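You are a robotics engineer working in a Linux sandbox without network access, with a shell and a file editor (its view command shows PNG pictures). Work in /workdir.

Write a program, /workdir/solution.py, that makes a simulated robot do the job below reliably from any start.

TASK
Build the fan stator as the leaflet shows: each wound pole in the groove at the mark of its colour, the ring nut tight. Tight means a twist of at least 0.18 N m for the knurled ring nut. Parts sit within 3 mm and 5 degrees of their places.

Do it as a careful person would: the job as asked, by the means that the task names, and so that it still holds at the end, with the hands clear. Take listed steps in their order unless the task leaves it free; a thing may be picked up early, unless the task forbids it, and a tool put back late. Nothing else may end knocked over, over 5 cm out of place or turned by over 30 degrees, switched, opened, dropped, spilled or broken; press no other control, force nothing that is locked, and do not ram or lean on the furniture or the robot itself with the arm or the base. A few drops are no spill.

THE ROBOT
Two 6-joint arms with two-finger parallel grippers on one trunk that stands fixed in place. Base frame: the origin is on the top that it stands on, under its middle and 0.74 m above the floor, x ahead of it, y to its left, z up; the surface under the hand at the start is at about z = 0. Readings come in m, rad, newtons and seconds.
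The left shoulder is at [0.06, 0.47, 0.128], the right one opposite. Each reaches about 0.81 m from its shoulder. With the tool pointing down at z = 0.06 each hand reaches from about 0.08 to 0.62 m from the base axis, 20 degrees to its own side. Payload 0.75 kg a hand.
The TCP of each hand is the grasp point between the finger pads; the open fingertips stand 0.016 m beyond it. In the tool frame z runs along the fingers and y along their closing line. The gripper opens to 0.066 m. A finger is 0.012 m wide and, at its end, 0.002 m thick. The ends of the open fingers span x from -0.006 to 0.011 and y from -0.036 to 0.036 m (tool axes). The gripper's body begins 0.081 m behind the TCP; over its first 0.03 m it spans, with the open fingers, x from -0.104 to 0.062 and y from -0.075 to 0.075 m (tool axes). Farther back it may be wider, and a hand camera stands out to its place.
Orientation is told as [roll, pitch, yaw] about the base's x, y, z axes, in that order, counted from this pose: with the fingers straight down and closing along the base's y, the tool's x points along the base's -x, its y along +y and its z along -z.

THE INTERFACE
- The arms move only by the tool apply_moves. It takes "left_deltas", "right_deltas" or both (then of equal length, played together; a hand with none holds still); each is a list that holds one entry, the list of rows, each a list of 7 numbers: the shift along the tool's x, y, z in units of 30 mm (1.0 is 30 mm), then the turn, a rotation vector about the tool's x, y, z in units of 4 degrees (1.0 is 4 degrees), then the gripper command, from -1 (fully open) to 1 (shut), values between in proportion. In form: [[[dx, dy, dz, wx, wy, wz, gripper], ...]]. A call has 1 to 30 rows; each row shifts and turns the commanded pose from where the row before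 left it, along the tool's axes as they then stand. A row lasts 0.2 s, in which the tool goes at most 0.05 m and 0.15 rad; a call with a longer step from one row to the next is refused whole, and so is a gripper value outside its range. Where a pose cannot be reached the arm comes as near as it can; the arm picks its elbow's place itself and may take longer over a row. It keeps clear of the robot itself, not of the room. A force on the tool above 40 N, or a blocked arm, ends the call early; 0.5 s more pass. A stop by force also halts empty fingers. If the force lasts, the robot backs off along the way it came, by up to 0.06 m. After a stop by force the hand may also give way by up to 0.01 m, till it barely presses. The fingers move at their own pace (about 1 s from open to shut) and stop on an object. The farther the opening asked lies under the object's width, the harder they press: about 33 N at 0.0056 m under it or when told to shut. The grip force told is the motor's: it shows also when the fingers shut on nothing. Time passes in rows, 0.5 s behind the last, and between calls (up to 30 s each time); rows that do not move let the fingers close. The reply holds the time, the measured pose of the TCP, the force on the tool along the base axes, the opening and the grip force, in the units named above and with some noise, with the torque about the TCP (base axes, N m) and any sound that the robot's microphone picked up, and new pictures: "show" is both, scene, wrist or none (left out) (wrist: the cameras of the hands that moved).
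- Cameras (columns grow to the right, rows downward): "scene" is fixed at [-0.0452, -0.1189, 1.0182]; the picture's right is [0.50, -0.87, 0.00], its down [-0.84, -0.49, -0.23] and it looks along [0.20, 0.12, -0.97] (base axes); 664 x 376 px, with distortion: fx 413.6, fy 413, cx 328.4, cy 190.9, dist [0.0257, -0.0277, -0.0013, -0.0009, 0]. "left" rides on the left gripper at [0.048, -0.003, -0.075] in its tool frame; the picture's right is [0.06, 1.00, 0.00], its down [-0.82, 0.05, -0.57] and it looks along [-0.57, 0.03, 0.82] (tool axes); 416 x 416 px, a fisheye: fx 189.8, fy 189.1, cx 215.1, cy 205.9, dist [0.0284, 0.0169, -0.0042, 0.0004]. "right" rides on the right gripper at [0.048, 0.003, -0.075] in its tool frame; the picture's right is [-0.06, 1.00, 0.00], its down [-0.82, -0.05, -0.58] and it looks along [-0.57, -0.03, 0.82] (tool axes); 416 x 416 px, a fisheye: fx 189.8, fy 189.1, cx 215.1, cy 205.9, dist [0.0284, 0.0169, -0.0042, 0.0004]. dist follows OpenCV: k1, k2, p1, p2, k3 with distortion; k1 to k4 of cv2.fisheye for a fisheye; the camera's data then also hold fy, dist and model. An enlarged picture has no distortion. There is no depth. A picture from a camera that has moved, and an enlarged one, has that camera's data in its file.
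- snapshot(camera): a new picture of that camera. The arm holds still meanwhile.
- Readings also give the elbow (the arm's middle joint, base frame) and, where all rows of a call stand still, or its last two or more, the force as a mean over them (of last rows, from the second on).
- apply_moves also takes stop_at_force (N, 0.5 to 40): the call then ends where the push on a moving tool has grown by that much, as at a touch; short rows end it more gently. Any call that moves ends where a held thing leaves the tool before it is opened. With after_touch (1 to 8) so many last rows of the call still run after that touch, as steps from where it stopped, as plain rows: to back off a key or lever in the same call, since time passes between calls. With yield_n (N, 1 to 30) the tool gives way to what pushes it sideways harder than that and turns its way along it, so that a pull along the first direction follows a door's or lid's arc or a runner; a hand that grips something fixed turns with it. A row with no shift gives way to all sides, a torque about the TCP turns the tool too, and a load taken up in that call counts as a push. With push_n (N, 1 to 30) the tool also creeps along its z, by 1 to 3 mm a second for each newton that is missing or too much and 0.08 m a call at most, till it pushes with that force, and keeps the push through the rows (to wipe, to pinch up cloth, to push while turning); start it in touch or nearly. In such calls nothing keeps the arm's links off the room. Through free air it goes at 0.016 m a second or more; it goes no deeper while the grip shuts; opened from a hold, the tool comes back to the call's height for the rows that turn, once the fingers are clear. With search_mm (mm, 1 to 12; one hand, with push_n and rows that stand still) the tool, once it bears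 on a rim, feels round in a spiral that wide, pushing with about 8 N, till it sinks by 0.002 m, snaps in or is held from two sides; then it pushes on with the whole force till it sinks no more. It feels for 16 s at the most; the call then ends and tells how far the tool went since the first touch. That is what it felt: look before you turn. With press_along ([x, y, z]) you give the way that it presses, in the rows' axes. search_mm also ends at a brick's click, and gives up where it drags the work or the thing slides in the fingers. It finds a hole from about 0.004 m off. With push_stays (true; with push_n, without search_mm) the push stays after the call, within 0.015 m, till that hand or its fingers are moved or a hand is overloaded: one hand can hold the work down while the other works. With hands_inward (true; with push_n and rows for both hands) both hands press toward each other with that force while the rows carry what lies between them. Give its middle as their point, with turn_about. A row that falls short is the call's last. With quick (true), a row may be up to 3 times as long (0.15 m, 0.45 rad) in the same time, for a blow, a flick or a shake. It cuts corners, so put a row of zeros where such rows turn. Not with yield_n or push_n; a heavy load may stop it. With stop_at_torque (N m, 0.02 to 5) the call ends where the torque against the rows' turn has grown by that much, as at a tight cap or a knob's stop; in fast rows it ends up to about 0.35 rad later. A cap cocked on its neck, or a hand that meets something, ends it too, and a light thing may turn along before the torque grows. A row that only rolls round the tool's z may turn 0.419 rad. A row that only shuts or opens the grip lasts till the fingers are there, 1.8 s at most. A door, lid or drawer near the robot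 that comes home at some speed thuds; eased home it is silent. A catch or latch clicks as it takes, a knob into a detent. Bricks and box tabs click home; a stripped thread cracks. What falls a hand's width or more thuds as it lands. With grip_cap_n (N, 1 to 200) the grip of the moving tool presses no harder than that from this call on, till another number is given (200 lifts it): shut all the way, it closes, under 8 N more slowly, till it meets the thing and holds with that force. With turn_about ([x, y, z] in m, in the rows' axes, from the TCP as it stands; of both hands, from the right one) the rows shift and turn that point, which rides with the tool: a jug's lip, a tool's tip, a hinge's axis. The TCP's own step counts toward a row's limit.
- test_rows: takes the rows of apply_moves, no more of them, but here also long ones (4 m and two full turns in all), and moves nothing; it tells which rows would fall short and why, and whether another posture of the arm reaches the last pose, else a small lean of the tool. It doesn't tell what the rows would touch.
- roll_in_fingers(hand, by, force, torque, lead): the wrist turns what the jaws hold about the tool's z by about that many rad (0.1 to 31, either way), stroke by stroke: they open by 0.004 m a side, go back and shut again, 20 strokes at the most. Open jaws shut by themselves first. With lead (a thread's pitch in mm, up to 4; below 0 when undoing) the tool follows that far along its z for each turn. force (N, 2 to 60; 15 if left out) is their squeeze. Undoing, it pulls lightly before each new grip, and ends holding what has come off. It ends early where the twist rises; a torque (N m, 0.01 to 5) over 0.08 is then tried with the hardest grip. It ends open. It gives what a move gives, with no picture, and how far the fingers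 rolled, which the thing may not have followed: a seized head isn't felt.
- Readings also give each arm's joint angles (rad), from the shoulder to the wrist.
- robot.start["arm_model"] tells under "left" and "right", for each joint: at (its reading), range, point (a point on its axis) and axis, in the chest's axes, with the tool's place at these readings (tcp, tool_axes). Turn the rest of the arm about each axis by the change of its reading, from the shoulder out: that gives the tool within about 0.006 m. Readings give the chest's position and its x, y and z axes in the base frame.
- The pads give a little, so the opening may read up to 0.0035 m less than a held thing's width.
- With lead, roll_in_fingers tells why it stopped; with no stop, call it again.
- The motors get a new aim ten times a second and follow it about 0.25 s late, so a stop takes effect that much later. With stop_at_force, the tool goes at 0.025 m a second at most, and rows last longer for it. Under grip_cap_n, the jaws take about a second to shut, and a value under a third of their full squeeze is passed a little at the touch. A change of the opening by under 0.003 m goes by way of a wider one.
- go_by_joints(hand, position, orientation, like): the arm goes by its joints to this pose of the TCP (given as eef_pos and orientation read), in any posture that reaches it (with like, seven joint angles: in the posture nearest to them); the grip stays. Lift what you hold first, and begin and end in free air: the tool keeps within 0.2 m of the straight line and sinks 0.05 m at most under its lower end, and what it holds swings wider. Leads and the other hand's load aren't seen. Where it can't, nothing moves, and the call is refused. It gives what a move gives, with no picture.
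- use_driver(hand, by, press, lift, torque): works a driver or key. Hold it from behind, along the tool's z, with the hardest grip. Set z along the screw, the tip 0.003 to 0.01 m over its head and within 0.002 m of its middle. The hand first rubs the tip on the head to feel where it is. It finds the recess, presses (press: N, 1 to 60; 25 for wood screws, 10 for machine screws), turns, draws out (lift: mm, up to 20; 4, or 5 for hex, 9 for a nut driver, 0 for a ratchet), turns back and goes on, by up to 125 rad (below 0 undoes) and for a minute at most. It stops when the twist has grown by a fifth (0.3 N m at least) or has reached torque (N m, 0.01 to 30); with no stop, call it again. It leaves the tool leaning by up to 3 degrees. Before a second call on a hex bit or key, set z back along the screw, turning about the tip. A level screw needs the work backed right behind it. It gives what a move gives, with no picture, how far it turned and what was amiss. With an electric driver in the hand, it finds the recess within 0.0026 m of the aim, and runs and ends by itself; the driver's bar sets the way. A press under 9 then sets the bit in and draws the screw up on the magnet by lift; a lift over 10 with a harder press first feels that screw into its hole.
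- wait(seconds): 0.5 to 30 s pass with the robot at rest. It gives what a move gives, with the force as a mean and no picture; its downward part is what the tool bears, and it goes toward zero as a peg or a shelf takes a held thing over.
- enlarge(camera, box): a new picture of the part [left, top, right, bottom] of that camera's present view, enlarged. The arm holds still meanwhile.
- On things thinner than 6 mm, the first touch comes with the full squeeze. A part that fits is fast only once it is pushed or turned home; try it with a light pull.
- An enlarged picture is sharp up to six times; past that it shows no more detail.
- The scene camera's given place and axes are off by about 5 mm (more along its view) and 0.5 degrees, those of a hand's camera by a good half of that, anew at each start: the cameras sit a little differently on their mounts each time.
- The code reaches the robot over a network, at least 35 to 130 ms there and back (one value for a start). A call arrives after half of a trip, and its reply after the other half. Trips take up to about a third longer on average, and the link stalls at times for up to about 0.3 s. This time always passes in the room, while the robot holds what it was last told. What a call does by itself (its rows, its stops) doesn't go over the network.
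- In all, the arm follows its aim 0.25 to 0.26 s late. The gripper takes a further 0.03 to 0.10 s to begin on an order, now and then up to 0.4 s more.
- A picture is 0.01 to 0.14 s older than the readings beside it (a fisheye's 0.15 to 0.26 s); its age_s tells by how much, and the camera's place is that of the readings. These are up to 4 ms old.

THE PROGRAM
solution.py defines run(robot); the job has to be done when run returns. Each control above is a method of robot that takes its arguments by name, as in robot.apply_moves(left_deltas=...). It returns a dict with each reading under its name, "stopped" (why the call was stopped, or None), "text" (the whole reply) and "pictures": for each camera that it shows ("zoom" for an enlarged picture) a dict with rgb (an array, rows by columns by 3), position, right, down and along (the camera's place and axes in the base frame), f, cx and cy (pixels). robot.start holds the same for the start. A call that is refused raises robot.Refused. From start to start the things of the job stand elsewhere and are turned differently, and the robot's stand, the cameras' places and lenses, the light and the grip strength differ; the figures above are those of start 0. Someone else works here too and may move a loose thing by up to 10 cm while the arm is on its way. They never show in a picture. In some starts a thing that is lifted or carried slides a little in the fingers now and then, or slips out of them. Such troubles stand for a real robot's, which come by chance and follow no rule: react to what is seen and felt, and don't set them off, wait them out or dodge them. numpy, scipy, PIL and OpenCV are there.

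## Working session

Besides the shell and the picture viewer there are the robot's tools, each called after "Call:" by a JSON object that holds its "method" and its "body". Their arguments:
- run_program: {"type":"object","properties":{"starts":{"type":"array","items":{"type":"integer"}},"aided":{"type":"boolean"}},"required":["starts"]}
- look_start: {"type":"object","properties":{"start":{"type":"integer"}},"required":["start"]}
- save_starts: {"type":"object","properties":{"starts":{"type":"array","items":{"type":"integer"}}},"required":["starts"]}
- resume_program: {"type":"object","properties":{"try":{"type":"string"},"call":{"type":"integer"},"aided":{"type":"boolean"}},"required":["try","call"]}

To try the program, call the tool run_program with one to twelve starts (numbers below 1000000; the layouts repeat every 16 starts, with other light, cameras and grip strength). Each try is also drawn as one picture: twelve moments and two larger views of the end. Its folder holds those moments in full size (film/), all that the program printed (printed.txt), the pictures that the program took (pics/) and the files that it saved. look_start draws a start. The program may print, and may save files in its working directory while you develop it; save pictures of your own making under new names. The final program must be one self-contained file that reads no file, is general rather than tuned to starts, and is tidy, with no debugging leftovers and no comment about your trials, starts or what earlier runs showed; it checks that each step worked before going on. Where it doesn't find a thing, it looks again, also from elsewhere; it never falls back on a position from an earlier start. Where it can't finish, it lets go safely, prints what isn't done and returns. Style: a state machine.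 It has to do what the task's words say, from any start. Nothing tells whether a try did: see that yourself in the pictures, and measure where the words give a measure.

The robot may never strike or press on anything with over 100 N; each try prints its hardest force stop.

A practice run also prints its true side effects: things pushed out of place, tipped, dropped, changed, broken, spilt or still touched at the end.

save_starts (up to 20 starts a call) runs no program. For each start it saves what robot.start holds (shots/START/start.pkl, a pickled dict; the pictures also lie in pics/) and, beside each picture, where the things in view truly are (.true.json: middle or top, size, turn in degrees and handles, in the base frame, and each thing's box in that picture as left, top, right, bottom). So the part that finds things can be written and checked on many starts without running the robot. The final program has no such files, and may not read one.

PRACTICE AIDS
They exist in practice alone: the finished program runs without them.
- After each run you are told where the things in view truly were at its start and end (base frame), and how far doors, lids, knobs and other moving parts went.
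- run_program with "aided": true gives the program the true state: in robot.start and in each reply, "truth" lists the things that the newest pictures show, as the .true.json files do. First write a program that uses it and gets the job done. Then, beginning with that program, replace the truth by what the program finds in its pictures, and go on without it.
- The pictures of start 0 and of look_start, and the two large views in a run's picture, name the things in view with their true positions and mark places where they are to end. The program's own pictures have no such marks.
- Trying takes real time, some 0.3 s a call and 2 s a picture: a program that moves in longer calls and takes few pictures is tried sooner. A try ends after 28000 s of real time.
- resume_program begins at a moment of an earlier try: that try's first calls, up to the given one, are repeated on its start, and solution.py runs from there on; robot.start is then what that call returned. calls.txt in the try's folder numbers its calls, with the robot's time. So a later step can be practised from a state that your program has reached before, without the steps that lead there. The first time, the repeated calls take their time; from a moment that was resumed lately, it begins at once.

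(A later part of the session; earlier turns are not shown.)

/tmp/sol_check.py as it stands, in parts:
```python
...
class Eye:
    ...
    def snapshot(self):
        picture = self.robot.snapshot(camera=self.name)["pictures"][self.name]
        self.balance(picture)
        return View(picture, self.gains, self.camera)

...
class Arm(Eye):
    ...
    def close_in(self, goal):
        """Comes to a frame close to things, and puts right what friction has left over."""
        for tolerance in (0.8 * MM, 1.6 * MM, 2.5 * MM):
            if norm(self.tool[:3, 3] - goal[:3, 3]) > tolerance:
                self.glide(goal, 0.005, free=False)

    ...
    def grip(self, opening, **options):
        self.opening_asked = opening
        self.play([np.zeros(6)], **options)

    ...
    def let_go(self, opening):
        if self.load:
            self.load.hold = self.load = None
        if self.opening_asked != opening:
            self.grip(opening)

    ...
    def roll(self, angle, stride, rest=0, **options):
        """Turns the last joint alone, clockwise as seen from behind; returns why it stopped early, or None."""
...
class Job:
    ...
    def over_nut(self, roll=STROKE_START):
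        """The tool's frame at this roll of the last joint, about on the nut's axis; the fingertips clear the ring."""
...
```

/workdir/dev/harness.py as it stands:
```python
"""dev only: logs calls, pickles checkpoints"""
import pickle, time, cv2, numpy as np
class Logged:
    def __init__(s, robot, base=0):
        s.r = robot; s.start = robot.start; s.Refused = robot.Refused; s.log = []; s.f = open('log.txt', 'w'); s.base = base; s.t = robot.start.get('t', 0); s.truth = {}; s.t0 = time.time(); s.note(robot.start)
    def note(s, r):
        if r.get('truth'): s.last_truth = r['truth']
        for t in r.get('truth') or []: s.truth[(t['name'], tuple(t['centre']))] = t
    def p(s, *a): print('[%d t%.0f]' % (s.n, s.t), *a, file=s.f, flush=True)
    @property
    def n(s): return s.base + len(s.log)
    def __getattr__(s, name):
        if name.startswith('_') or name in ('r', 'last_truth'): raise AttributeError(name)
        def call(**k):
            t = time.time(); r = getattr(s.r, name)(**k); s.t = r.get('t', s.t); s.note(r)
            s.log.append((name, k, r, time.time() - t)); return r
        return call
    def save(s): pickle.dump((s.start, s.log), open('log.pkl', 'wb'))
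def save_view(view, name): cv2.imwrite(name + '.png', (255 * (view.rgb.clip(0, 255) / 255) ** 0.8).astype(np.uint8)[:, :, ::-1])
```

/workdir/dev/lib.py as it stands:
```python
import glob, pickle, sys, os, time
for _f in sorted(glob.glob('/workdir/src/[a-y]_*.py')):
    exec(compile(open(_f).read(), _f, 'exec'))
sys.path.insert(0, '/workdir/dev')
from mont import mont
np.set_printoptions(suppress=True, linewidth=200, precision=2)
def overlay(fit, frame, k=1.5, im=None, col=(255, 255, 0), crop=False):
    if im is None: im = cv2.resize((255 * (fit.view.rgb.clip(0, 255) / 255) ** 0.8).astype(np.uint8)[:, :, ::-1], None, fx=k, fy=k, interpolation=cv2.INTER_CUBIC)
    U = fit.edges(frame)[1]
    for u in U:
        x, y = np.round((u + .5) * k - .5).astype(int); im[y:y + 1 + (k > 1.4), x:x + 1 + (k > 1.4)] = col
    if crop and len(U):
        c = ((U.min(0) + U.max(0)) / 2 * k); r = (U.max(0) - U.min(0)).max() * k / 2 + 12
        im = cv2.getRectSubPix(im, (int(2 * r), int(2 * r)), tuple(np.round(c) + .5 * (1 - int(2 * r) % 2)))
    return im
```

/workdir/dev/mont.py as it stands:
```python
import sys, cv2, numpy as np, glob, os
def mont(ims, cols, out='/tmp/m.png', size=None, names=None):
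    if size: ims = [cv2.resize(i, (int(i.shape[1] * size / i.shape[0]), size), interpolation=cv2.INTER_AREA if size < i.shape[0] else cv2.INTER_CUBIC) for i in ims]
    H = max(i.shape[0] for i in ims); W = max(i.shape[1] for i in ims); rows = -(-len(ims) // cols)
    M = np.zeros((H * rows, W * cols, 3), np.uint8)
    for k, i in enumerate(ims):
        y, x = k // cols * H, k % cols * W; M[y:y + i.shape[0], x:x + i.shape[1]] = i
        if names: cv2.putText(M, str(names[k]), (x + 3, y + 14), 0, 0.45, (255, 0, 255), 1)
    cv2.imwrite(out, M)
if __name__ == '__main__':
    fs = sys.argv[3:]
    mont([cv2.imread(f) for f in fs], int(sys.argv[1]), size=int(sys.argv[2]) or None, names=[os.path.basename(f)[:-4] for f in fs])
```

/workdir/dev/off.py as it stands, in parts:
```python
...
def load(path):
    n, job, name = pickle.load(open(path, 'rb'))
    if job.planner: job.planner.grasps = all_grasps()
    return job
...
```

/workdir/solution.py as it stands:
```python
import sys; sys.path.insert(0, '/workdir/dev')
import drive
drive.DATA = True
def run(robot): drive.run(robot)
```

Call:
{"method": "run_program", "body": {"starts": [19,20,21,22,32,33], "aided": true}}

```text
start 19: the program ran to its end; ended at 885 s after 571 calls; force stops 0; side effects: none; picture: runs/040_start19/film.png
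truly, at the start (base frame, m): red wound pole middle [0.286, 0.217, 0.031], turned 76.0 degrees; yellow wound pole middle [0.157, 0.277, 0.012], turned -74.0 degrees; blue wound pole middle [0.057, -0.14, 0.023], turned -64.0 degrees; red wound pole middle [0.135, 0.093, 0.023], turned 158.0 degrees; yellow wound pole middle [0.037, -0.315, 0.023], turned 52.0 degrees; blue wound pole middle [0.274, 0.32, 0.031], turned 131.0 degrees; red wound pole middle [0.233, -0.216, 0.031], turned -118.0 degrees; yellow wound pole middle [0.3, 0.123, 0.031], turned 45.0 degrees; blue wound pole middle [0.146, 0.173, 0.023], turned -58.0 degrees; connection ring middle [0.32, -0.223, 0.013], turned 140.0 degrees; knurled ring nut middle [0.208, -0.393, 0.007], turned -149.0 degrees; varnish tin middle [0.64, 0.52, 0.06], turned -78.0 degrees; pole board middle [0.281, 0.224, 0.004], turned -97.0 degrees; ring board middle [0.27, -0.225, 0.004], turned -90.0 degrees
truly, at the end (base frame, m): red wound pole middle [0.29, 0.023, 0.041], turned 60.0 degrees; yellow wound pole middle [0.263, 0.028, 0.041], turned 100.0 degrees; blue wound pole middle [0.263, -0.049, 0.041], turned -100.0 degrees; red wound pole middle [0.231, -0.011, 0.041], turned -179.0 degrees; yellow wound pole middle [0.307, -0.024, 0.041], turned -19.0 degrees; blue wound pole middle [0.24, 0.015, 0.041], turned 140.0 degrees; red wound pole middle [0.289, -0.045, 0.041], turned -60.0 degrees; yellow wound pole middle [0.239, -0.036, 0.041], turned -140.0 degrees; blue wound pole middle [0.307, 0.002, 0.041], turned 20.0 degrees; connection ring middle [0.271, -0.011, 0.048], turned -99.0 degrees; knurled ring nut middle [0.27, -0.011, 0.059], turned -13.0 degrees; ring board middle [0.27, -0.225, 0.004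], turned -90.0 degrees; pole board middle [0.281, 0.224, 0.004], turned -97.0 degrees; varnish tin middle [0.64, 0.52, 0.06], turned -78.0 degrees; flux tin middle [0.59, -0.59, 0.018], turned -78.0 degrees; grease tin middle [0.66, -0.51, 0.03], turned -78.0 degrees
An arm was held up: out of reach
An arm was held up: out of reach
The stator is built, and the ring nut is tight with 0.33 N m.

start 20: the program ran to its end; ended at 887 s after 594 calls; force stops 0; side effects: none; picture: runs/040_start20/film.png
truly, at the start (base frame, m): red wound pole middle [0.326, 0.213, 0.031], turned 179.0 degrees; yellow wound pole middle [0.107, 0.282, 0.023], turned 120.0 degrees; blue wound pole middle [0.257, -0.236, 0.031], turned -64.0 degrees; red wound pole middle [0.272, 0.073, 0.018], turned 20.0 degrees; yellow wound pole middle [0.036, -0.177, 0.023], turned -98.0 degrees; blue wound pole middle [0.322, 0.279, 0.031], turned -175.0 degrees; red wound pole middle [0.171, -0.133, 0.012], turned -136.0 degrees; yellow wound pole middle [0.33, 0.148, 0.031], turned -174.0 degrees; blue wound pole middle [0.096, 0.065, 0.023], turned -71.0 degrees; connection ring middle [0.319, -0.165, 0.013], turned -123.0 degrees; knurled ring nut middle [0.299, -0.31, 0.015], turned -29.0 degrees; stator hub stand middle [0.27, -0.01, 0.034], turned -90.0 degrees; stator leaflet middle [0.524, 0.01, 0.133], turned -92.0 degrees; pole board middle [0.282, 0.211, 0.004], turned -87.0 degrees; ring board middle [0.28, -0.235, 0.004], turned -95.0 degrees; flux tin middle [0.59, -0.59, 0.018], turned -78.0 degrees
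truly, at the end (base frame, m): red wound pole middle [0.231, -0.01, 0.041], turned -180.0 degrees; yellow wound pole middle [0.263, 0.03, 0.041], turned 100.0 degrees; blue wound pole middle [0.308, 0.004, 0.041], turned 21.0 degrees; red wound pole middle [0.29, 0.024, 0.041], turned 60.0 degrees; yellow wound pole middle [0.308, -0.024, 0.041], turned -20.0 degrees; blue wound pole middle [0.24, 0.015, 0.041], turned 141.0 degrees; red wound pole middle [0.29, -0.044, 0.041], turned -57.0 degrees; yellow wound pole middle [0.24, -0.036, 0.041], turned -140.0 degrees; blue wound pole middle [0.263, -0.049, 0.041], turned -100.0 degrees; connection ring middle [0.27, -0.011, 0.048], turned 65.0 degrees; knurled ring nut middle [0.27, -0.01, 0.059], turned 123.0 degrees; ring board middle [0.28, -0.235, 0.004], turned -95.0 degrees; pole board middle [0.282, 0.211, 0.004], turned -87.0 degrees; varnish tin middle [0.64, 0.52, 0.06], turned -78.0 degrees; flux tin middle [0.59, -0.59, 0.018], turned -78.0 degrees; grease tin middle [0.66, -0.51, 0.03], turned -78.0 degrees
The stator is built, and the ring nut is tight with 0.20 N m.

start 21: the program ran to its end; ended at 1040 s after 711 calls; force stops 0; side effects: none; picture: runs/040_start21/film.png
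truly, at the start (base frame, m): red wound pole middle [0.296, 0.339, 0.031], turned -87.0 degrees; yellow wound pole middle [0.252, 0.42, 0.031], turned -170.0 degrees; blue wound pole middle [0.099, -0.153, 0.023], turned 31.0 degrees; red wound pole middle [0.123, 0.179, 0.023], turned -46.0 degrees; yellow wound pole middle [0.125, -0.265, 0.023], turned 151.0 degrees; blue wound pole middle [0.355, 0.451, 0.012], turned -174.0 degrees; red wound pole middle [0.151, -0.013, 0.023], turned 110.0 degrees; yellow wound pole middle [0.309, 0.248, 0.031], turned 173.0 degrees; blue wound pole middle [0.237, 0.327, 0.031], turned 171.0 degrees; connection ring middle [0.256, -0.029, 0.013], turned -75.0 degrees; knurled ring nut middle [0.287, -0.186, 0.015], turned -1.0 degrees; ring board middle [0.264, -0.128, 0.004], turned -86.0 degrees; stator hub stand middle [0.27, 0.09, 0.034], turned -90.0 degrees; pole board middle [0.276, 0.32, 0.004], turned -100.0 degrees; stator leaflet middle [0.53, 0.076, 0.133], turned -81.0 degrees
truly, at the end (base frame, m): red wound pole middle [0.29, 0.124, 0.041], turned 60.0 degrees; yellow wound pole middle [0.264, 0.129, 0.041], turned 100.0 degrees; blue wound pole middle [0.263, 0.051, 0.041], turned -100.0 degrees; red wound pole middle [0.231, 0.09, 0.041], turned -180.0 degrees; yellow wound pole middle [0.24, 0.064, 0.041], turned -140.0 degrees; blue wound pole middle [0.24, 0.115, 0.041], turned 140.0 degrees; red wound pole middle [0.29, 0.056, 0.041], turned -60.0 degrees; yellow wound pole middle [0.307, 0.076, 0.041], turned -21.0 degrees; blue wound pole middle [0.307, 0.103, 0.041], turned 20.0 degrees; connection ring middle [0.271, 0.09, 0.048], turned 15.0 degrees; knurled ring nut middle [0.27, 0.09,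 0.059], turned 48.0 degrees; pole board middle [0.276, 0.32, 0.004], turned -100.0 degrees; flux tin middle [0.59, -0.49, 0.018], turned -78.0 degrees; grease tin middle [0.66, -0.41, 0.03], turned -78.0 degrees; ring board middle [0.264, -0.128, 0.004], turned -86.0 degrees; varnish tin middle [0.64, 0.62, 0.06], turned -78.0 degrees
An arm was held up: stopped in row 12 (left hand): the held thing left the tool; the commanded pose is now the measured one
The blue pole has slipped out of the fingers.
The stator is built, and the ring nut is tight with 0.22 N m.

start 22: the program ran to its end; ended at 956 s after 613 calls; force stops 0; side effects: none; picture: runs/040_start22/film.png
truly, at the start (base frame, m): red wound pole middle [0.348, 0.205, 0.031], turned 26.0 degrees; yellow wound pole middle [0.231, 0.294, 0.031], turned 125.0 degrees; blue wound pole middle [0.276, -0.26, 0.031], turned 74.0 degrees; red wound pole middle [0.161, 0.085, 0.023], turned -86.0 degrees; yellow wound pole middle [0.163, -0.271, 0.023], turned -85.0 degrees; blue wound pole middle [0.406, 0.267, 0.023], turned 24.0 degrees; red wound pole middle [0.215, -0.138, 0.031], turned 171.0 degrees; yellow wound pole middle [0.292, 0.109, 0.031], turned -51.0 degrees; blue wound pole middle [0.231, 0.205, 0.031], turned -179.0 degrees; connection ring middle [0.317, -0.149, 0.013], turned -144.0 degrees; knurled ring nut middle [0.355, -0.255, 0.015], turned 41.0 degrees; stator leaflet middle [0.5, -0.01, 0.133], turned -90.0 degrees; stator hub stand middle [0.27, -0.01, 0.034], turned -90.0 degrees; ring board middle [0.281, -0.222, 0.004], turned -75.0 degrees; pole board middle [0.27, 0.205, 0.004], turned -90.0 degrees
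truly, at the end (base frame, m): red wound pole middle [0.29, 0.024, 0.041], turned 60.0 degrees; yellow wound pole middle [0.264, 0.029, 0.041], turned 100.0 degrees; blue wound pole middle [0.263, -0.049, 0.041], turned -100.0 degrees; red wound pole middle [0.231, -0.01, 0.041], turned 180.0 degrees; yellow wound pole middle [0.308, -0.024, 0.041], turned -20.0 degrees; blue wound pole middle [0.24, 0.015, 0.041], turned 140.0 degrees; red wound pole middle [0.29, -0.045, 0.041], turned -61.0 degrees; yellow wound pole middle [0.24, -0.035, 0.041], turned -140.0 degrees; blue wound pole middle [0.307, 0.003, 0.041], turned 20.0 degrees; connection ring middle [0.27, -0.011, 0.048], turned -115.0 degrees; knurled ring nut middle [0.27, -0.01, 0.059], turned -124.0 degrees; ring board middle [0.281, -0.222, 0.004], turned -75.0 degrees; pole board middle [0.27, 0.205, 0.004], turned -90.0 degrees; flux tin middle [0.59, -0.59, 0.018], turned -78.0 degrees; varnish tin middle [0.64, 0.52, 0.06], turned -78.0 degrees; grease tin middle [0.66, -0.51, 0.03], turned -78.0 degrees
An arm was held up: stopped in row 13 (left hand): the held thing left the tool; the commanded pose is now the measured one
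The yellow pole has slipped out of the fingers.
An arm was held up: stopped in row 10 (right hand): the held thing left the tool; the commanded pose is now the measured one
The blue pole has slipped out of the fingers.
The stator is built, and the ring nut is tight with 0.30 N m.

start 32: the program ran to its end; ended at 1199 s after 802 calls; force stops 0; side effects: none; picture: runs/040_start32/film.png
truly, at the start (base frame, m): red wound pole middle [0.272, 0.266, 0.031], turned 179.0 degrees; yellow wound pole middle [0.098, 0.335, 0.012], turned 88.0 degrees; blue wound pole middle [0.146, -0.185, 0.031], turned -11.0 degrees; red wound pole middle [0.175, 0.122, 0.023], turned -91.0 degrees; yellow wound pole middle [0.228, -0.345, 0.023], turned -160.0 degrees; blue wound pole middle [0.27, 0.354, 0.031], turned 3.0 degrees; red wound pole middle [0.112, -0.08, 0.019], turned -129.0 degrees; yellow wound pole middle [0.283, 0.128, 0.015], turned 3.0 degrees; blue wound pole middle [0.22, 0.239, 0.031], turned 9.0 degrees; connection ring middle [0.282, -0.102, 0.013], turned -109.0 degrees; knurled ring nut middle [0.287, -0.289, 0.013], turned -158.0 degrees; stator leaflet middle [0.48, 0.044, 0.133], turned -88.0 degrees; stator hub stand middle [0.22, 0.04, 0.034], turned -90.0 degrees; ring board middle [0.232, -0.181, 0.004], turned -92.0 degrees; pole board middle [0.228, 0.264, 0.004], turned -87.0 degrees; grease tin middle [0.61, -0.46, 0.03], turned -78.0 degrees
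truly, at the end (base frame, m): red wound pole middle [0.24, 0.075, 0.041], turned 60.0 degrees; yellow wound pole middle [0.257, 0.026, 0.041], turned -20.0 degrees; blue wound pole middle [0.19, 0.066, 0.041], turned 138.0 degrees; red wound pole middle [0.18, 0.04, 0.041], turned 180.0 degrees; yellow wound pole middle [0.189, 0.014, 0.041], turned -141.0 degrees; blue wound pole middle [0.213, 0.0, 0.041], turned -101.0 degrees; red wound pole middle [0.24, 0.006, 0.041], turned -58.0 degrees; yellow wound pole middle [0.213, 0.079, 0.041], turned 100.0 degrees; blue wound pole middle [0.258, 0.054, 0.041], turned 20.0 degrees; connection ring middle [0.22, 0.04, 0.048], turned -164.0 degrees; knurled ring nut middle [0.22, 0.04, 0.059], turned 121.0 degrees; pole board middle [0.227, 0.264, 0.004], turned -87.0 degrees; flux tin middle [0.54, -0.54, 0.018], turned -78.0 degrees; grease tin middle [0.61, -0.46, 0.03], turned -78.0 degrees; ring board middle [0.232, -0.181, 0.004], turned -92.0 degrees; varnish tin middle [0.59, 0.57, 0.06], turned -78.0 degrees
An arm was held up: stopped in row 30 (left hand): the held thing left the tool; the commanded pose is now the measured one
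The yellow pole has slipped out of the fingers.
An arm was held up: stopped in row 10 (right hand): the held thing left the tool; the commanded pose is now the measured one
The connection ring has slipped out of the fingers.
The stator is built, and the ring nut is tight with 0.31 N m.

start 33: the program ran to its end; ended at 978 s after 659 calls; force stops 0; side effects: none; picture: runs/040_start33/film.png
truly, at the start (base frame, m): red wound pole middle [0.338, 0.292, 0.025], turned -178.0 degrees; yellow wound pole middle [0.186, 0.365, 0.031], turned -89.0 degrees; blue wound pole middle [0.091, -0.156, 0.023], turned 48.0 degrees; red wound pole middle [0.142, 0.129, 0.019], turned -19.0 degrees; yellow wound pole middle [0.164, -0.342, 0.023], turned 75.0 degrees; blue wound pole middle [0.361, 0.4, 0.023], turned 140.0 degrees; red wound pole middle [0.138, -0.043, 0.012], turned 15.0 degrees; yellow wound pole middle [0.316, 0.222, 0.031], turned 80.0 degrees; blue wound pole middle [0.222, 0.262, 0.031], turned 109.0 degrees; connection ring middle [0.278, -0.14, 0.013], turned -7.0 degrees; knurled ring nut middle [0.276, -0.207, 0.015], turned -166.0 degrees; stator leaflet middle [0.474, 0.031, 0.133], turned -83.0 degrees; stator hub stand middle [0.22, 0.04, 0.034], turned -90.0 degrees; ring board middle [0.22, -0.175, 0.004], turned -90.0 degrees; pole board middle [0.233, 0.266, 0.004], turned -91.0 degrees
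truly, at the end (base frame, m): red wound pole middle [0.181, 0.04, 0.041], turned -180.0 degrees; yellow wound pole middle [0.258, 0.026, 0.041], turned -20.0 degrees; blue wound pole middle [0.19, 0.065, 0.041], turned 140.0 degrees; red wound pole middle [0.24, 0.005, 0.041], turned -60.0 degrees; yellow wound pole middle [0.189, 0.014, 0.041], turned -140.0 degrees; blue wound pole middle [0.213, 0.001, 0.041], turned -100.0 degrees; red wound pole middle [0.24, 0.074, 0.041], turned 60.0 degrees; yellow wound pole middle [0.213, 0.079, 0.041], turned 100.0 degrees; blue wound pole middle [0.257, 0.053, 0.041], turned 18.0 degrees; connection ring middle [0.22, 0.04, 0.048], turned -66.0 degrees; knurled ring nut middle [0.22, 0.04, 0.059], turned -49.0 degrees; pole board middle [0.233, 0.266, 0.004], turned -91.0 degrees; flux tin middle [0.54, -0.54, 0.018], turned -78.0 degrees; varnish tin middle [0.59, 0.57, 0.06], turned -78.0 degrees; grease tin middle [0.61, -0.46, 0.03], turned -78.0 degrees; ring board middle [0.22, -0.175, 0.004], turned -90.0 degrees
The stator is built, and the ring nut is tight with 0.29 N m.
```

```bash
cd /workdir; for s in 19 20 21 22 32 33; do echo "== $s"; awk '/STATE tighten/{f=1; printf "\n  | "} /STATE (screw|inspect)/{f=0} f&&/play/{for(i=1;i<=NF;i++){if($i=="T")t=$(i+1); if($i=="G")g=$(i+1)}; printf "%s ", t; G=g} END{print "  G",G}' runs/040_start$s/log.txt;  grep -A1 "STATE tighten" runs/040_start$s/log.txt | grep play | sed 's/.*op/op/' | tr '\n' ';'; echo; done; grep -B6 -A3 "held up: out of reach" runs/040_start19/log.txt | cut -c1-220
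```

```text
== 19

  | -0.01 0.23 0.27 0.24 0.25 0.29 0.3 0.32 0.38 0.02 -0.01 -0.01   G 0.0
op 0.0265 T -0.01 G 32.1;
== 20

  | 0.09 0.19 0.16 0.23 0.24 0.2 0.25 0.23 0.23 0.27 0.29 0.24 0.15 0.18 0.18 0.16 0.14 0.11 0.07 0.11 0.18 0.21 0.22 0.24 0.2 0.19 0.19 0.19 0.17 0.18 0.18 0.14 0.12 0.15 -0.02 0.02 0.05   G 0.0
op 0.0266 T 0.09 G 20.9;
== 21

  | -0.01 0.14 0.14 0.19 0.17 0.24 0.22 0.23 0.22 0.2 0.09 0.16 0.13 0.17 0.17 0.16 0.19 0.02 0.32 0.19 0.19 0.14 0.19 0.16 
  | 0.01 0.19 0.24 0.22 0.19 0.23 0.17 0.22 0.21 0.16 0.07 0.12 0.15 0.16 0.18 0.06 0.09 0.08 0.13 0.05 
  | 0.03 0.19 0.22 0.27 0.27 0.26 0.15 0.17 0.16 0.14 0.13 0.12 0.05 0.12 0.21 0.22 0.23 0.22 0.17 0.21 0.17 0.2 0.13 0.11 0.1 0.11 0.21 0.22 0.15 0.28 0.23 0.23 0.16 0.2 -0.02 0.02 -0.02   G 0.1
op 0.027 T -0.01 G 16.1;op 0.027 T 0.01 G 16.1;op 0.027 T 0.03 G 17.4;
== 22

  | 0.02 0.24 0.22 0.28 0.23 0.32 0.28 0.26 0.26 0.23 0.21 0.22 0.16 0.13 0.14 0.13 0.2 0.22 0.26 0.29 0.26 0.3 0.35 -0.02 0.0 0.0   G 0.1
op 0.0266 T 0.02 G 25.3;
== 32

  | 0.04 0.17 0.17 0.2 0.24 0.26 0.25 0.3 0.29 0.27 0.3 0.24 0.25 0.26 0.26 0.27 0.23 0.21 0.13 0.19 0.17 0.2 0.22 0.23 0.3 0.25 0.25 0.11 0.32 0.36 0.03 0.02 -0.02   G 0.1
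op 0.0267 T 0.04 G 21.3;
== 33

  | 0.01 0.22 0.26 0.26 0.3 0.31 0.32 0.33 0.34 -0.01 0.0 0.0   G 0.0
op 0.0266 T 0.01 G 31.9;
[450 t678]   PLAN ('0.2', 'right', 'ring nut', [212 -393 10], 'up', [-0.0 0.0 1.0], 'z', [0.0 0.0 -1.0], 'y', [1 0 0], [-2 3 4], 'op 42', 'seat') cpu 0.2
[450 t678] STATE approach real 625
[452 t682]   examine right ring nut OK 0.71 [211 -394 8] ('up', [0.00 0.01 1.00], 'low', [1.7]) true-err [3 -1 1] tilt 0 cpu 1.9
[453 t682] STATE grasp real 631
[455 t687]   track ring nut True 0.67 [210.9 -394.0 8.0] up [0.00 0.02 1.00] true-err [3 -1 1] tilt 0
[456 t688]   play right {} ["right hand out of reach, approached as far as the arm can: row 5 (row 5: the arm would meet the robot's body; short by 0.003 m and 0.0 rad)"] tool [208.2 -392.3 13.4] op 0.0421 T 0.02 G 0.2
[457 t689] PRINT An arm was held up: out of reach
[457 t689] STATE recover real 634
[459 t694] STATE choose real 637
[459 t694]   MISFIT 387.8 -47.0 0.3 [300.7 -244.9] [0.3 -0.0 60.1]
[459 t694]   PLAN ('0.6', 'right', 'ring nut', [211 -394 8], 'up', [0.0 0.0 1.0], 'z', [0.0 0.0 -1.0], 'y', [-1 -0 0], [2 -3 4], 'op 42', 'seat') cpu 0.2
[459 t694] STATE approach real 637
[461 t700]   examine right ring nut OK 0.73 [212 -395 8] ('up', [0.00 -0.00 1.00], 'low', [1.4]) true-err [4 -2 1] tilt 0 cpu 1.7
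[462 t700] STATE grasp real 644
[464 t704]   track ring nut True 0.77 [211.2 -395.0 7.6] up [0.00 -0.00 1.00] true-err [3 -2 1] tilt 0
[465 t706]   play right {} ["right hand out of reach, approached as far as the arm can: row 4 (row 4: the arm would meet the robot's body; short by 0.004 m and 0.0 rad)"] tool [211.3 -398.5 20.0] op 0.0421 T -0.06 G 0.0
[466 t706] PRINT An arm was held up: out of reach
[466 t706] STATE recover real 647
[468 t711] STATE choose real 650
[468 t711]   MISFIT 388.8 -47.3 0.9 [301.8 -245.2] [-0.7 -0.7 60.9]
```

```bash
cd /workdir && for s in 21 33; do grep -n "STATE screw\|STATE tighten\|height ring nut" runs/040_start$s/log.txt | tail -12 | cut -c1-100; done; python - <<'EOF'
import pickle,glob,sys
sys.path.insert(0,'/workdir/dev')
f=sorted(glob.glob('/workdir/runs/040_start21/ho*.pkl'))[-1]
d=pickle.load(open(f,'rb'))
print([t for t in d['truth'] if 'nut' in t['name']])
EOF
grep -B8 -m1 "STATE tighten" runs/040_start21/log.txt | cut -c1-260;  grep -B8 -m1 "STATE tighten" runs/040_start33/log.txt | cut -c1-260
```

```text
794:[578 t908] STATE screw real 827
798:[582 t913]   height ring nut 2.2 0.76 true-err [-1 1 0] tilt 0
804:[586 t927] STATE screw real 846
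808:[590 t931]   height ring nut 1.5 0.67 true-err [-1 1 1] tilt 0
813:[594 t939] STATE tighten real 860
838:[619 t959] STATE screw real 891
843:[624 t964]   height ring nut 1.3 0.67 true-err [-1 1 1] tilt 0
849:[629 t970] STATE tighten real 901
870:[650 t988] STATE screw real 926
875:[655 t992]   height ring nut 1.3 0.71 true-err [-1 0 2] tilt 0
880:[659 t997] STATE tighten real 935
922:[701 t1033]   height ring nut -1.4 0.28 true-err [-2 1 -1] tilt 0
593:[592 t870] STATE screw real 828
595:[596 t875]   height ring nut 7.2 0.61 true-err [1 1 1] tilt 0
599:[599 t886] STATE screw real 844
601:[603 t890]   height ring nut 5.7 0.65 true-err [1 0 1] tilt 0
605:[607 t902] STATE screw real 859
607:[611 t907]   height ring nut 3.8 0.70 true-err [0 0 1] tilt 0
611:[614 t918] STATE screw real 872
613:[618 t922]   height ring nut 2.1 0.74 true-err [0 -0 1] tilt 0
618:[623 t938] STATE screw real 892
620:[627 t942]   height ring nut 1.1 0.73 true-err [1 1 1] tilt 0
624:[632 t953] STATE tighten real 906
642:[651 t969]   height ring nut 2.8 0.59 true-err [-0 0 4] tilt 0
[{'name': 'knurled ring nut', 'centre': [0.27, 0.09, 0.059], 'size': [0.028, 0.028, 0.013], 'yaw': 48.0, 'tilt': 0, 'foot_top_z': [0.053, 0.066]}]
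[587 t928]   play left {} ['head pan, tilt: [0.105, 1.126]'] tool [271.3 92.6 58.0] op 0.0418 T 0.04 G 0.0
[588 t931]   play left {} ['head pan, tilt: [0.105, 1.126]'] tool [268.9 89.6 58.7] op 0.0418 T -0.01 G 0.1
[589 t931]   track hub True 0.45 [268.8 91.0 -0.1]
[590 t931]   height ring nut 1.5 0.67 true-err [-1 1 1] tilt 0
[591 t933]   play left {} ['head pan, tilt: [0.105, 1.126]'] tool [269.6 87.8 57.7] op 0.0418 T -0.04 G 0.2
[591 t933]   close_in err [0.9 -0.5 -0.8] [-0.0 -0.0 -0.1]
[592 t935]   play left {'grip_cap_n': 18} ['head pan, tilt: [0.105, 1.126]'] tool [269.0 87.2 57.8] op 0.0274 T 0.0 G 16.8
[593 t938]   play left {'stop_at_torque': 0.12} ['head pan, tilt: [0.105, 1.126]', 'stopped in row 14 (left hand): the torque grew by the amount asked; the commanded pose is now the measured one'] tool [264.3 89.0 57.5] op 0.027 T -0.08 G 16.3
[594 t939] STATE tighten real 860
[622 t934]   play right {'stop_at_torque': 0.12} [] tool [218.6 38.0 58.7] op 0.0273 T 0.04 G 15.6
[623 t938]   play right {'stop_at_torque': 0.12} [] tool [217.7 41.6 58.7] op 0.0273 T 0.05 G 15.4
[623 t938] STATE screw real 892
[626 t942]   track hub True 0.34 [220.3 40.1 0.2]
[627 t942]   height ring nut 1.1 0.73 true-err [1 1 1] tilt 0
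[629 t945]   close_in err [0.7 -0.2 -1.0] [0.2 0.2 -0.1]
[630 t947]   play right {'grip_cap_n': 18} [] tool [222.9 42.5 58.2] op 0.0269 T 0.05 G 15.8
[631 t952]   play right {'stop_at_torque': 0.12} ['stopped in row 20 (right hand): the torque grew by the amount asked; the commanded pose is now the measured one'] tool [222.1 37.2 58.3] op 0.0269 T -0.12 G 15.0
[632 t953] STATE tighten real 906
```

```bash
cd /workdir && for s in 19 20 21 22 32 33; do echo "== $s"; grep "grip_cap_n': 200" runs/040_start$s/log.txt | awk '{printf "%s:%s ", substr($4,1,1), $NF}'; echo; done; grep -h "grip_cap_n': 18" runs/040_start{19,21,33}/log.txt | awk '{printf "%s ", $NF}'
```

```text
== 19
l:33.3 l:33.0 r:32.7 l:32.9 r:33.0 l:32.7 l:32.7 r:32.7 l:33.2 r:33.2 l:33.4 r:33.0 r:33.3 r:32.1 
== 20
l:21.3 l:20.6 l:21.0 r:21.0 r:20.4 l:21.3 r:21.1 l:21.2 r:21.3 l:21.2 r:20.8 r:20.9 r:21.1 r:21.5 r:20.9 
== 21
l:20.5 l:19.9 l:19.5 l:19.6 l:19.8 r:20.4 l:20.3 l:19.7 r:19.9 l:19.8 l:20.6 l:19.8 l:19.6 l:19.6 l:19.7 r:20.2 l:19.6 l:16.1 l:16.1 l:17.4 
== 22
l:25.6 r:25.3 l:25.4 l:26.0 r:26.6 l:26.1 l:26.2 l:26.0 r:26.1 l:26.3 r:26.7 r:25.7 l:26.2 r:25.7 r:25.9 r:25.3 
== 32
l:21.9 l:21.8 l:21.8 r:21.8 l:21.8 r:21.6 r:21.9 l:21.5 l:22.0 r:22.3 l:22.4 l:22.0 l:22.0 l:21.6 l:21.5 l:22.5 r:21.7 r:22.1 r:21.8 r:22.3 r:21.3 
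== 33
l:32.8 r:33.0 r:33.2 l:32.9 l:33.1 l:33.5 r:33.1 l:33.2 l:32.8 l:33.0 r:32.8 l:32.9 l:33.0 r:32.6 r:32.6 r:31.9 
15.9 16.0 15.8 15.9 15.3 16.0 16.6 16.6 17.2 16.8 16.8 17.8 16.3 16.8 16.5 17.7 16.6 15.9 15.8 15.9 15.6 15.3 15.8 
```

```bash
cd /workdir && for s in 20 21 32; do echo "== $s"; awk '/STATE tighten/{f=1; printf "\n  | "} /STATE (screw|inspect)/{f=0} f&&/play/{for(i=1;i<=NF;i++){if($i=="T")t=$(i+1); if($i=="G")g=$(i+1); if($i=="op")o=$(i+1)}; printf "%s/%s/%.1f ", t,g,o*1000}' runs/040_start$s/log.txt; echo; done; ls runs/040_start21/ck05* runs/040_start33/ck06*
```

```text
== 20

  | 0.09/20.9/26.6 0.19/20.5/26.8 0.16/20.5/26.8 0.23/20.6/26.8 0.24/20.9/26.8 0.2/20.3/26.8 0.25/20.5/26.8 0.23/21.2/26.8 0.23/20.7/26.9 0.27/21.0/26.9 0.29/21.2/26.9 0.24/20.3/26.9 0.15/20.8/27.0 0.18/21.9/27.1 0.18/20.7/27.1 0.16/21.1/27.1 0.14/21.0/27.1 0.11/20.9/27.1 0.07/21.3/26.9 0.11/20.7/26.8 0.18/21.0/26.8 0.21/20.9/26.6 0.22/20.3/26.6 0.24/20.8/26.6 0.2/20.8/26.6 0.19/20.9/26.6 0.19/20.7/26.8 0.19/20.7/26.8 0.17/21.2/26.8 0.18/20.9/26.8 0.18/20.6/26.8 0.14/21.1/26.8 0.12/20.4/26.8 0.15/20.9/26.6 -0.02/0.0/41.8 0.02/0.0/41.8 0.05/0.0/41.8 
== 21

  | -0.01/16.1/27.0 0.14/16.5/27.0 0.14/15.9/27.0 0.19/16.5/27.0 0.17/15.8/26.6 0.24/19.5/26.6 0.22/20.2/26.6 0.23/19.6/27.0 0.22/20.1/27.0 0.2/19.9/27.0 0.09/20.2/26.6 0.16/19.9/26.6 0.13/19.8/26.6 0.17/19.7/26.6 0.17/20.0/26.6 0.16/19.9/26.6 0.19/20.1/26.6 0.02/18.6/25.8 0.32/18.3/25.8 0.19/18.2/25.8 0.19/17.3/25.5 0.14/17.4/25.5 0.19/16.4/25.1 0.16/16.5/24.7 
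  | 0.01/16.1/27.0 0.19/15.7/27.0 0.24/16.6/27.0 0.22/16.9/27.0 0.19/16.7/27.0 0.23/17.0/27.0 0.17/16.6/27.0 0.22/16.7/27.0 0.21/17.8/27.0 0.16/17.2/27.0 0.07/16.3/27.0 0.12/16.8/26.6 0.15/15.9/26.6 0.16/16.3/26.6 0.18/16.0/26.6 0.06/15.9/26.6 0.09/19.5/25.8 0.08/18.0/25.5 0.13/17.9/25.1 0.05/16.5/24.7 
  | 0.03/17.4/27.0 0.19/17.5/27.0 0.22/17.5/27.0 0.27/18.0/27.0 0.27/17.8/27.0 0.26/17.4/27.0 0.15/18.0/27.0 0.17/18.4/27.4 0.16/18.2/27.4 0.14/18.2/27.4 0.13/18.5/27.4 0.12/17.8/27.0 0.05/18.1/27.0 0.12/17.2/27.0 0.21/17.3/27.0 0.22/17.0/27.0 0.23/17.6/27.0 0.22/17.1/27.0 0.17/17.7/27.0 0.21/17.4/27.0 0.17/17.6/27.0 0.2/17.6/27.0 0.13/18.2/27.0 0.11/17.6/27.0 0.1/17.0/27.0 0.11/17.4/27.0 0.21/17.0/27.0 0.22/17.8/27.0 0.15/17.5/27.0 0.28/17.7/27.0 0.23/17.7/27.0 0.23/18.0/27.0 0.16/17.2/27.0 0.2/17.8/27.0 -0.02/0.0/42.2 0.02/0.1/42.2 -0.02/0.1/42.2 
== 32

  | 0.04/21.3/26.7 0.17/22.0/26.7 0.17/21.9/26.7 0.2/21.9/26.5 0.24/21.8/26.7 0.26/22.1/26.5 0.25/21.9/26.7 0.3/22.2/26.7 0.29/21.9/26.7 0.27/22.5/26.7 0.3/21.8/26.7 0.24/22.4/26.7 0.25/21.7/26.7 0.26/22.1/27.0 0.26/21.1/27.0 0.27/21.9/27.0 0.23/21.9/27.0 0.21/22.1/27.0 0.13/21.8/26.7 0.19/21.4/26.5 0.17/21.6/26.5 0.2/21.1/26.5 0.22/21.2/26.5 0.23/21.2/26.5 0.3/20.8/26.5 0.25/21.2/26.5 0.25/21.1/26.5 0.11/20.4/26.2 0.32/20.2/26.0 0.36/20.1/26.0 0.03/0.1/42.0 0.02/0.0/42.0 -0.02/0.1/42.0 
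runs/040_start21/ck0517.pkl
runs/040_start21/ck0542.pkl
runs/040_start21/ck0548.pkl
runs/040_start21/ck0556.pkl
runs/040_start21/ck0563.pkl
runs/040_start21/ck0570.pkl
runs/040_start21/ck0578.pkl
runs/040_start21/ck0586.pkl
runs/040_start33/ck0607.pkl
runs/040_start33/ck0614.pkl
runs/040_start33/ck0623.pkl
```

```bash
cd /workdir && cat > dev/x_twist.py <<'EOF'
import sys; sys.path.insert(0, '/workdir/dev')
import drive
from lib import *
def yaw(job):
    R = drive.R; job.robot.snapshot(camera='scene')
    t = [t for t in R.last_truth if 'nut' in t['name']]
    if not t: job.robot.snapshot(camera=job.move.arm.name); t = [t for t in R.last_truth if 'nut' in t['name']]
    return t[0]['yaw'] if t else None
def tighten(self):
    R = drive.R; arm = self.move.arm
    def note(tag): R.p('X', tag, 'roll %.1f' % (arm.rolled / DEG), 'T', arm.torque[2], 'op', arm.opening, 'G', [l for l in R.log if arm.name + '_grip_force' in l[2]][-1][2][arm.name + '_grip_force'], 'yaw', yaw(self))
    note('start')
    arm.let_go(36 * MM); arm.close_in(self.over_nut(arm.rolled)); note('open')
    arm.grip(0, grip_cap_n=200); note('grip')
    for i in range(16):
        arm.roll(0.03, 0.05); note('step')
    for stride in (0.05, 0.15):
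        arm.let_go(36 * MM); arm.roll(-1.0, 0.4, rest=1); arm.close_in(self.over_nut(arm.rolled)); arm.grip(0, grip_cap_n=200); note('regrip')
        s = arm.roll(0.7, stride, stop_at_torque=0.35); note('stroke %s %s' % (stride, bool(s)))
    return None
def run(robot):
    Job.tighten = tighten
    drive.run(robot, resume=CK)
EOF
(cat dev/x_twist.py; echo "CK='/workdir/runs/040_start21/ck0586.pkl'") > solution.py
```

```text
(no output)
```

Call:
{"method": "resume_program", "body": {"try": "040_start21", "call": 586, "aided": true}}

```text
start 21: the program ran to its end; ended at 974 s after 60 calls; force stops 0; side effects: poles nut is still touched; picture: runs/041_start21/film.png
truly, at the start (base frame, m): red wound pole middle [0.296, 0.339, 0.031], turned -87.0 degrees; yellow wound pole middle [0.252, 0.42, 0.031], turned -170.0 degrees; blue wound pole middle [0.099, -0.153, 0.023], turned 31.0 degrees; red wound pole middle [0.123, 0.179, 0.023], turned -46.0 degrees; yellow wound pole middle [0.125, -0.265, 0.023], turned 151.0 degrees; blue wound pole middle [0.355, 0.451, 0.012], turned -174.0 degrees; red wound pole middle [0.151, -0.013, 0.023], turned 110.0 degrees; yellow wound pole middle [0.309, 0.248, 0.031], turned 173.0 degrees; blue wound pole middle [0.237, 0.327, 0.031], turned 171.0 degrees; connection ring middle [0.256, -0.029, 0.013], turned -75.0 degrees; knurled ring nut middle [0.287, -0.186, 0.015], turned -1.0 degrees; ring board middle [0.264, -0.128, 0.004], turned -86.0 degrees; stator hub stand middle [0.27, 0.09, 0.034], turned -90.0 degrees; pole board middle [0.276, 0.32, 0.004], turned -100.0 degrees; stator leaflet middle [0.53, 0.076, 0.133], turned -81.0 degrees
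truly, at the end (base frame, m): red wound pole middle [0.29, 0.124, 0.041], turned 60.0 degrees; yellow wound pole middle [0.264, 0.129, 0.041], turned 100.0 degrees; blue wound pole middle [0.263, 0.051, 0.041], turned -100.0 degrees; red wound pole middle [0.231, 0.09, 0.041], turned -180.0 degrees; yellow wound pole middle [0.24, 0.064, 0.041], turned -140.0 degrees; blue wound pole middle [0.24, 0.115, 0.041], turned 140.0 degrees; red wound pole middle [0.29, 0.056, 0.041], turned -60.0 degrees; yellow wound pole middle [0.307, 0.076, 0.041], turned -21.0 degrees; blue wound pole middle [0.307, 0.104, 0.041], turned 20.0 degrees; connection ring middle [0.271, 0.09, 0.048], turned 16.0 degrees; knurled ring nut middle [0.27, 0.09, 0.059], turned 50.0 degrees; stator hub stand middle [0.27, 0.09, 0.034], turned -90.0 degrees; ring board middle [0.264, -0.128, 0.004], turned -86.0 degrees; pole board middle [0.276, 0.32, 0.004], turned -100.0 degrees; stator leaflet middle [0.53, 0.076, 0.133], turned -81.0 degrees; flux tin middle [0.59, -0.49, 0.018], turned -78.0 degrees
```

```bash
cd /workdir; grep " X \|Trace\|Error" runs/041_start21/log.txt | cut -c1-120; (cat dev/x_twist.py; echo "CK='/workdir/runs/040_start33/ck0623.pkl'") > solution.py
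```

```text
[596 t943] X start roll -86.5 T -0.01 op 0.027 G 16.2 yaw 60.0
[599 t945] X open roll -86.4 T 0.01 op 0.0357 G 0.0 yaw 60.0
[601 t946] X grip roll -86.3 T 0.01 op 0.027 G 19.8 yaw 60.0
[603 t947] X step roll -85.3 T 0.11 op 0.027 G 19.9 yaw 59.0
[605 t948] X step roll -83.3 T 0.15 op 0.027 G 20.4 yaw 57.0
[607 t948] X step roll -82.0 T 0.16 op 0.027 G 20.0 yaw 57.0
[609 t949] X step roll -80.4 T 0.16 op 0.0266 G 19.9 yaw 56.0
[611 t950] X step roll -78.7 T 0.2 op 0.0266 G 20.7 yaw 55.0
[613 t951] X step roll -77.1 T 0.23 op 0.0266 G 19.9 yaw 54.0
[615 t952] X step roll -75.5 T 0.28 op 0.0266 G 20.0 yaw 53.0
[617 t953] X step roll -73.4 T 0.18 op 0.0266 G 19.8 yaw 53.0
[619 t954] X step roll -71.6 T 0.14 op 0.027 G 19.9 yaw 53.0
[621 t954] X step roll -69.9 T 0.15 op 0.027 G 20.0 yaw 53.0
[623 t955] X step roll -68.4 T 0.16 op 0.027 G 20.1 yaw 53.0
[625 t956] X step roll -66.1 T 0.09 op 0.027 G 19.7 yaw 53.0
[627 t957] X step roll -64.6 T 0.11 op 0.027 G 20.1 yaw 53.0
[629 t958] X step roll -62.2 T 0.06 op 0.0266 G 19.4 yaw 53.0
[631 t959] X step roll -61.3 T 0.15 op 0.0266 G 20.3 yaw 53.0
[633 t960] X step roll -59.3 T 0.12 op 0.027 G 19.9 yaw 52.0
[638 t964] X regrip roll -115.2 T 0.05 op 0.027 G 20.0 yaw 52.0
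[640 t968] X stroke 0.05 False roll -76.0 T 0.11 op 0.0258 G 20.0 yaw 51.0
[644 t972] X regrip roll -132.3 T 0.0 op 0.027 G 19.4 yaw 51.0
[646 t974] X stroke 0.15 False roll -93.6 T 0.23 op 0.0274 G 19.8 yaw 50.0
```

Call:
{"method": "resume_program", "body": {"try": "040_start33", "call": 623, "aided": true}}

```text
start 33: the program ran to its end; ended at 986 s after 62 calls; force stops 0; side effects: poles nut is still touched; picture: runs/042_start33/film.png
truly, at the start (base frame, m): red wound pole middle [0.338, 0.292, 0.025], turned -178.0 degrees; yellow wound pole middle [0.186, 0.365, 0.031], turned -89.0 degrees; blue wound pole middle [0.091, -0.156, 0.023], turned 48.0 degrees; red wound pole middle [0.142, 0.129, 0.019], turned -19.0 degrees; yellow wound pole middle [0.164, -0.342, 0.023], turned 75.0 degrees; blue wound pole middle [0.361, 0.4, 0.023], turned 140.0 degrees; red wound pole middle [0.138, -0.043, 0.012], turned 15.0 degrees; yellow wound pole middle [0.316, 0.222, 0.031], turned 80.0 degrees; blue wound pole middle [0.222, 0.262, 0.031], turned 109.0 degrees; connection ring middle [0.278, -0.14, 0.013], turned -7.0 degrees; knurled ring nut middle [0.276, -0.207, 0.015], turned -166.0 degrees; stator leaflet middle [0.474, 0.031, 0.133], turned -83.0 degrees; stator hub stand middle [0.22, 0.04, 0.034], turned -90.0 degrees; ring board middle [0.22, -0.175, 0.004], turned -90.0 degrees; pole board middle [0.233, 0.266, 0.004], turned -91.0 degrees
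truly, at the end (base frame, m): red wound pole middle [0.181, 0.04, 0.041], turned -180.0 degrees; yellow wound pole middle [0.258, 0.025, 0.041], turned -21.0 degrees; blue wound pole middle [0.19, 0.065, 0.041], turned 140.0 degrees; red wound pole middle [0.24, 0.005, 0.041], turned -60.0 degrees; yellow wound pole middle [0.189, 0.014, 0.041], turned -140.0 degrees; blue wound pole middle [0.213, 0.001, 0.041], turned -100.0 degrees; red wound pole middle [0.24, 0.074, 0.041], turned 60.0 degrees; yellow wound pole middle [0.213, 0.079, 0.041], turned 100.0 degrees; blue wound pole middle [0.257, 0.052, 0.041], turned 18.0 degrees; connection ring middle [0.22, 0.04, 0.048], turned -67.0 degrees; knurled ring nut middle [0.22, 0.039, 0.059], turned -50.0 degrees; stator hub stand middle [0.22, 0.039, 0.034], turned -90.0 degrees; ring board middle [0.22, -0.175, 0.004], turned -90.0 degrees; pole board middle [0.233, 0.266, 0.004], turned -91.0 degrees; stator leaflet middle [0.474, 0.031, 0.133], turned -83.0 degrees; varnish tin middle [0.59, 0.57, 0.06], turned -78.0 degrees
```

```bash
cd /workdir; head -c 300 solution.py | head -3; tail -1 solution.py; grep " X \|Trace\|Error" runs/042_start33/log.txt | cut -c1-120; grep -i "crack\|sound" runs/042_start33/log.txt | head
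```

```text
import sys; sys.path.insert(0, '/workdir/dev')
import drive
from lib import *
CK='/workdir/runs/040_start33/ck0623.pkl'
[632 t953] X start roll -69.5 T 0.0 op 0.0269 G 15.5 yaw -42.0
[634 t954] X open roll -69.2 T 0.04 op 0.036 G 0.0 yaw -42.0
[636 t956] X grip roll -69.2 T 0.05 op 0.0266 G 33.2 yaw -42.0
[638 t957] X step roll -68.3 T 0.14 op 0.0266 G 32.9 yaw -43.0
[640 t958] X step roll -66.7 T 0.21 op 0.0266 G 33.4 yaw -44.0
[642 t958] X step roll -65.0 T 0.29 op 0.0266 G 32.9 yaw -46.0
[644 t959] X step roll -63.6 T 0.27 op 0.0266 G 33.6 yaw -47.0
[646 t960] X step roll -62.0 T 0.26 op 0.0266 G 33.6 yaw -48.0
[648 t961] X step roll -60.1 T 0.24 op 0.0266 G 33.3 yaw -48.0
[650 t962] X step roll -58.3 T 0.23 op 0.0266 G 32.8 yaw -48.0
[652 t963] X step roll -56.5 T 0.18 op 0.0266 G 32.4 yaw -48.0
[654 t964] X step roll -54.7 T 0.2 op 0.0266 G 32.9 yaw -48.0
[656 t964] X step roll -53.0 T 0.21 op 0.0262 G 33.4 yaw -49.0
[658 t965] X step roll -51.5 T 0.14 op 0.0266 G 33.2 yaw -49.0
[660 t966] X step roll -49.7 T 0.25 op 0.0266 G 33.1 yaw -49.0
[662 t967] X step roll -48.2 T 0.29 op 0.0266 G 32.9 yaw -49.0
[664 t968] X step roll -46.6 T 0.37 op 0.0266 G 33.1 yaw -49.0
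[666 t969] X step roll -45.2 T 0.39 op 0.0266 G 32.9 yaw -49.0
[668 t970] X step roll -43.6 T 0.41 op 0.0266 G 32.5 yaw -50.0
[674 t976] X regrip roll -98.4 T -0.02 op 0.0266 G 33.3 yaw -50.0
[677 t979] X stroke 0.05 True roll -88.5 T -0.01 op 0.0266 G 33.0 yaw -50.0
[682 t984] X regrip roll -145.1 T 0.02 op 0.0266 G 32.8 yaw -50.0
[685 t986] X stroke 0.15 True roll -131.1 T 0.06 op 0.0269 G 33.2 yaw -50.0
```

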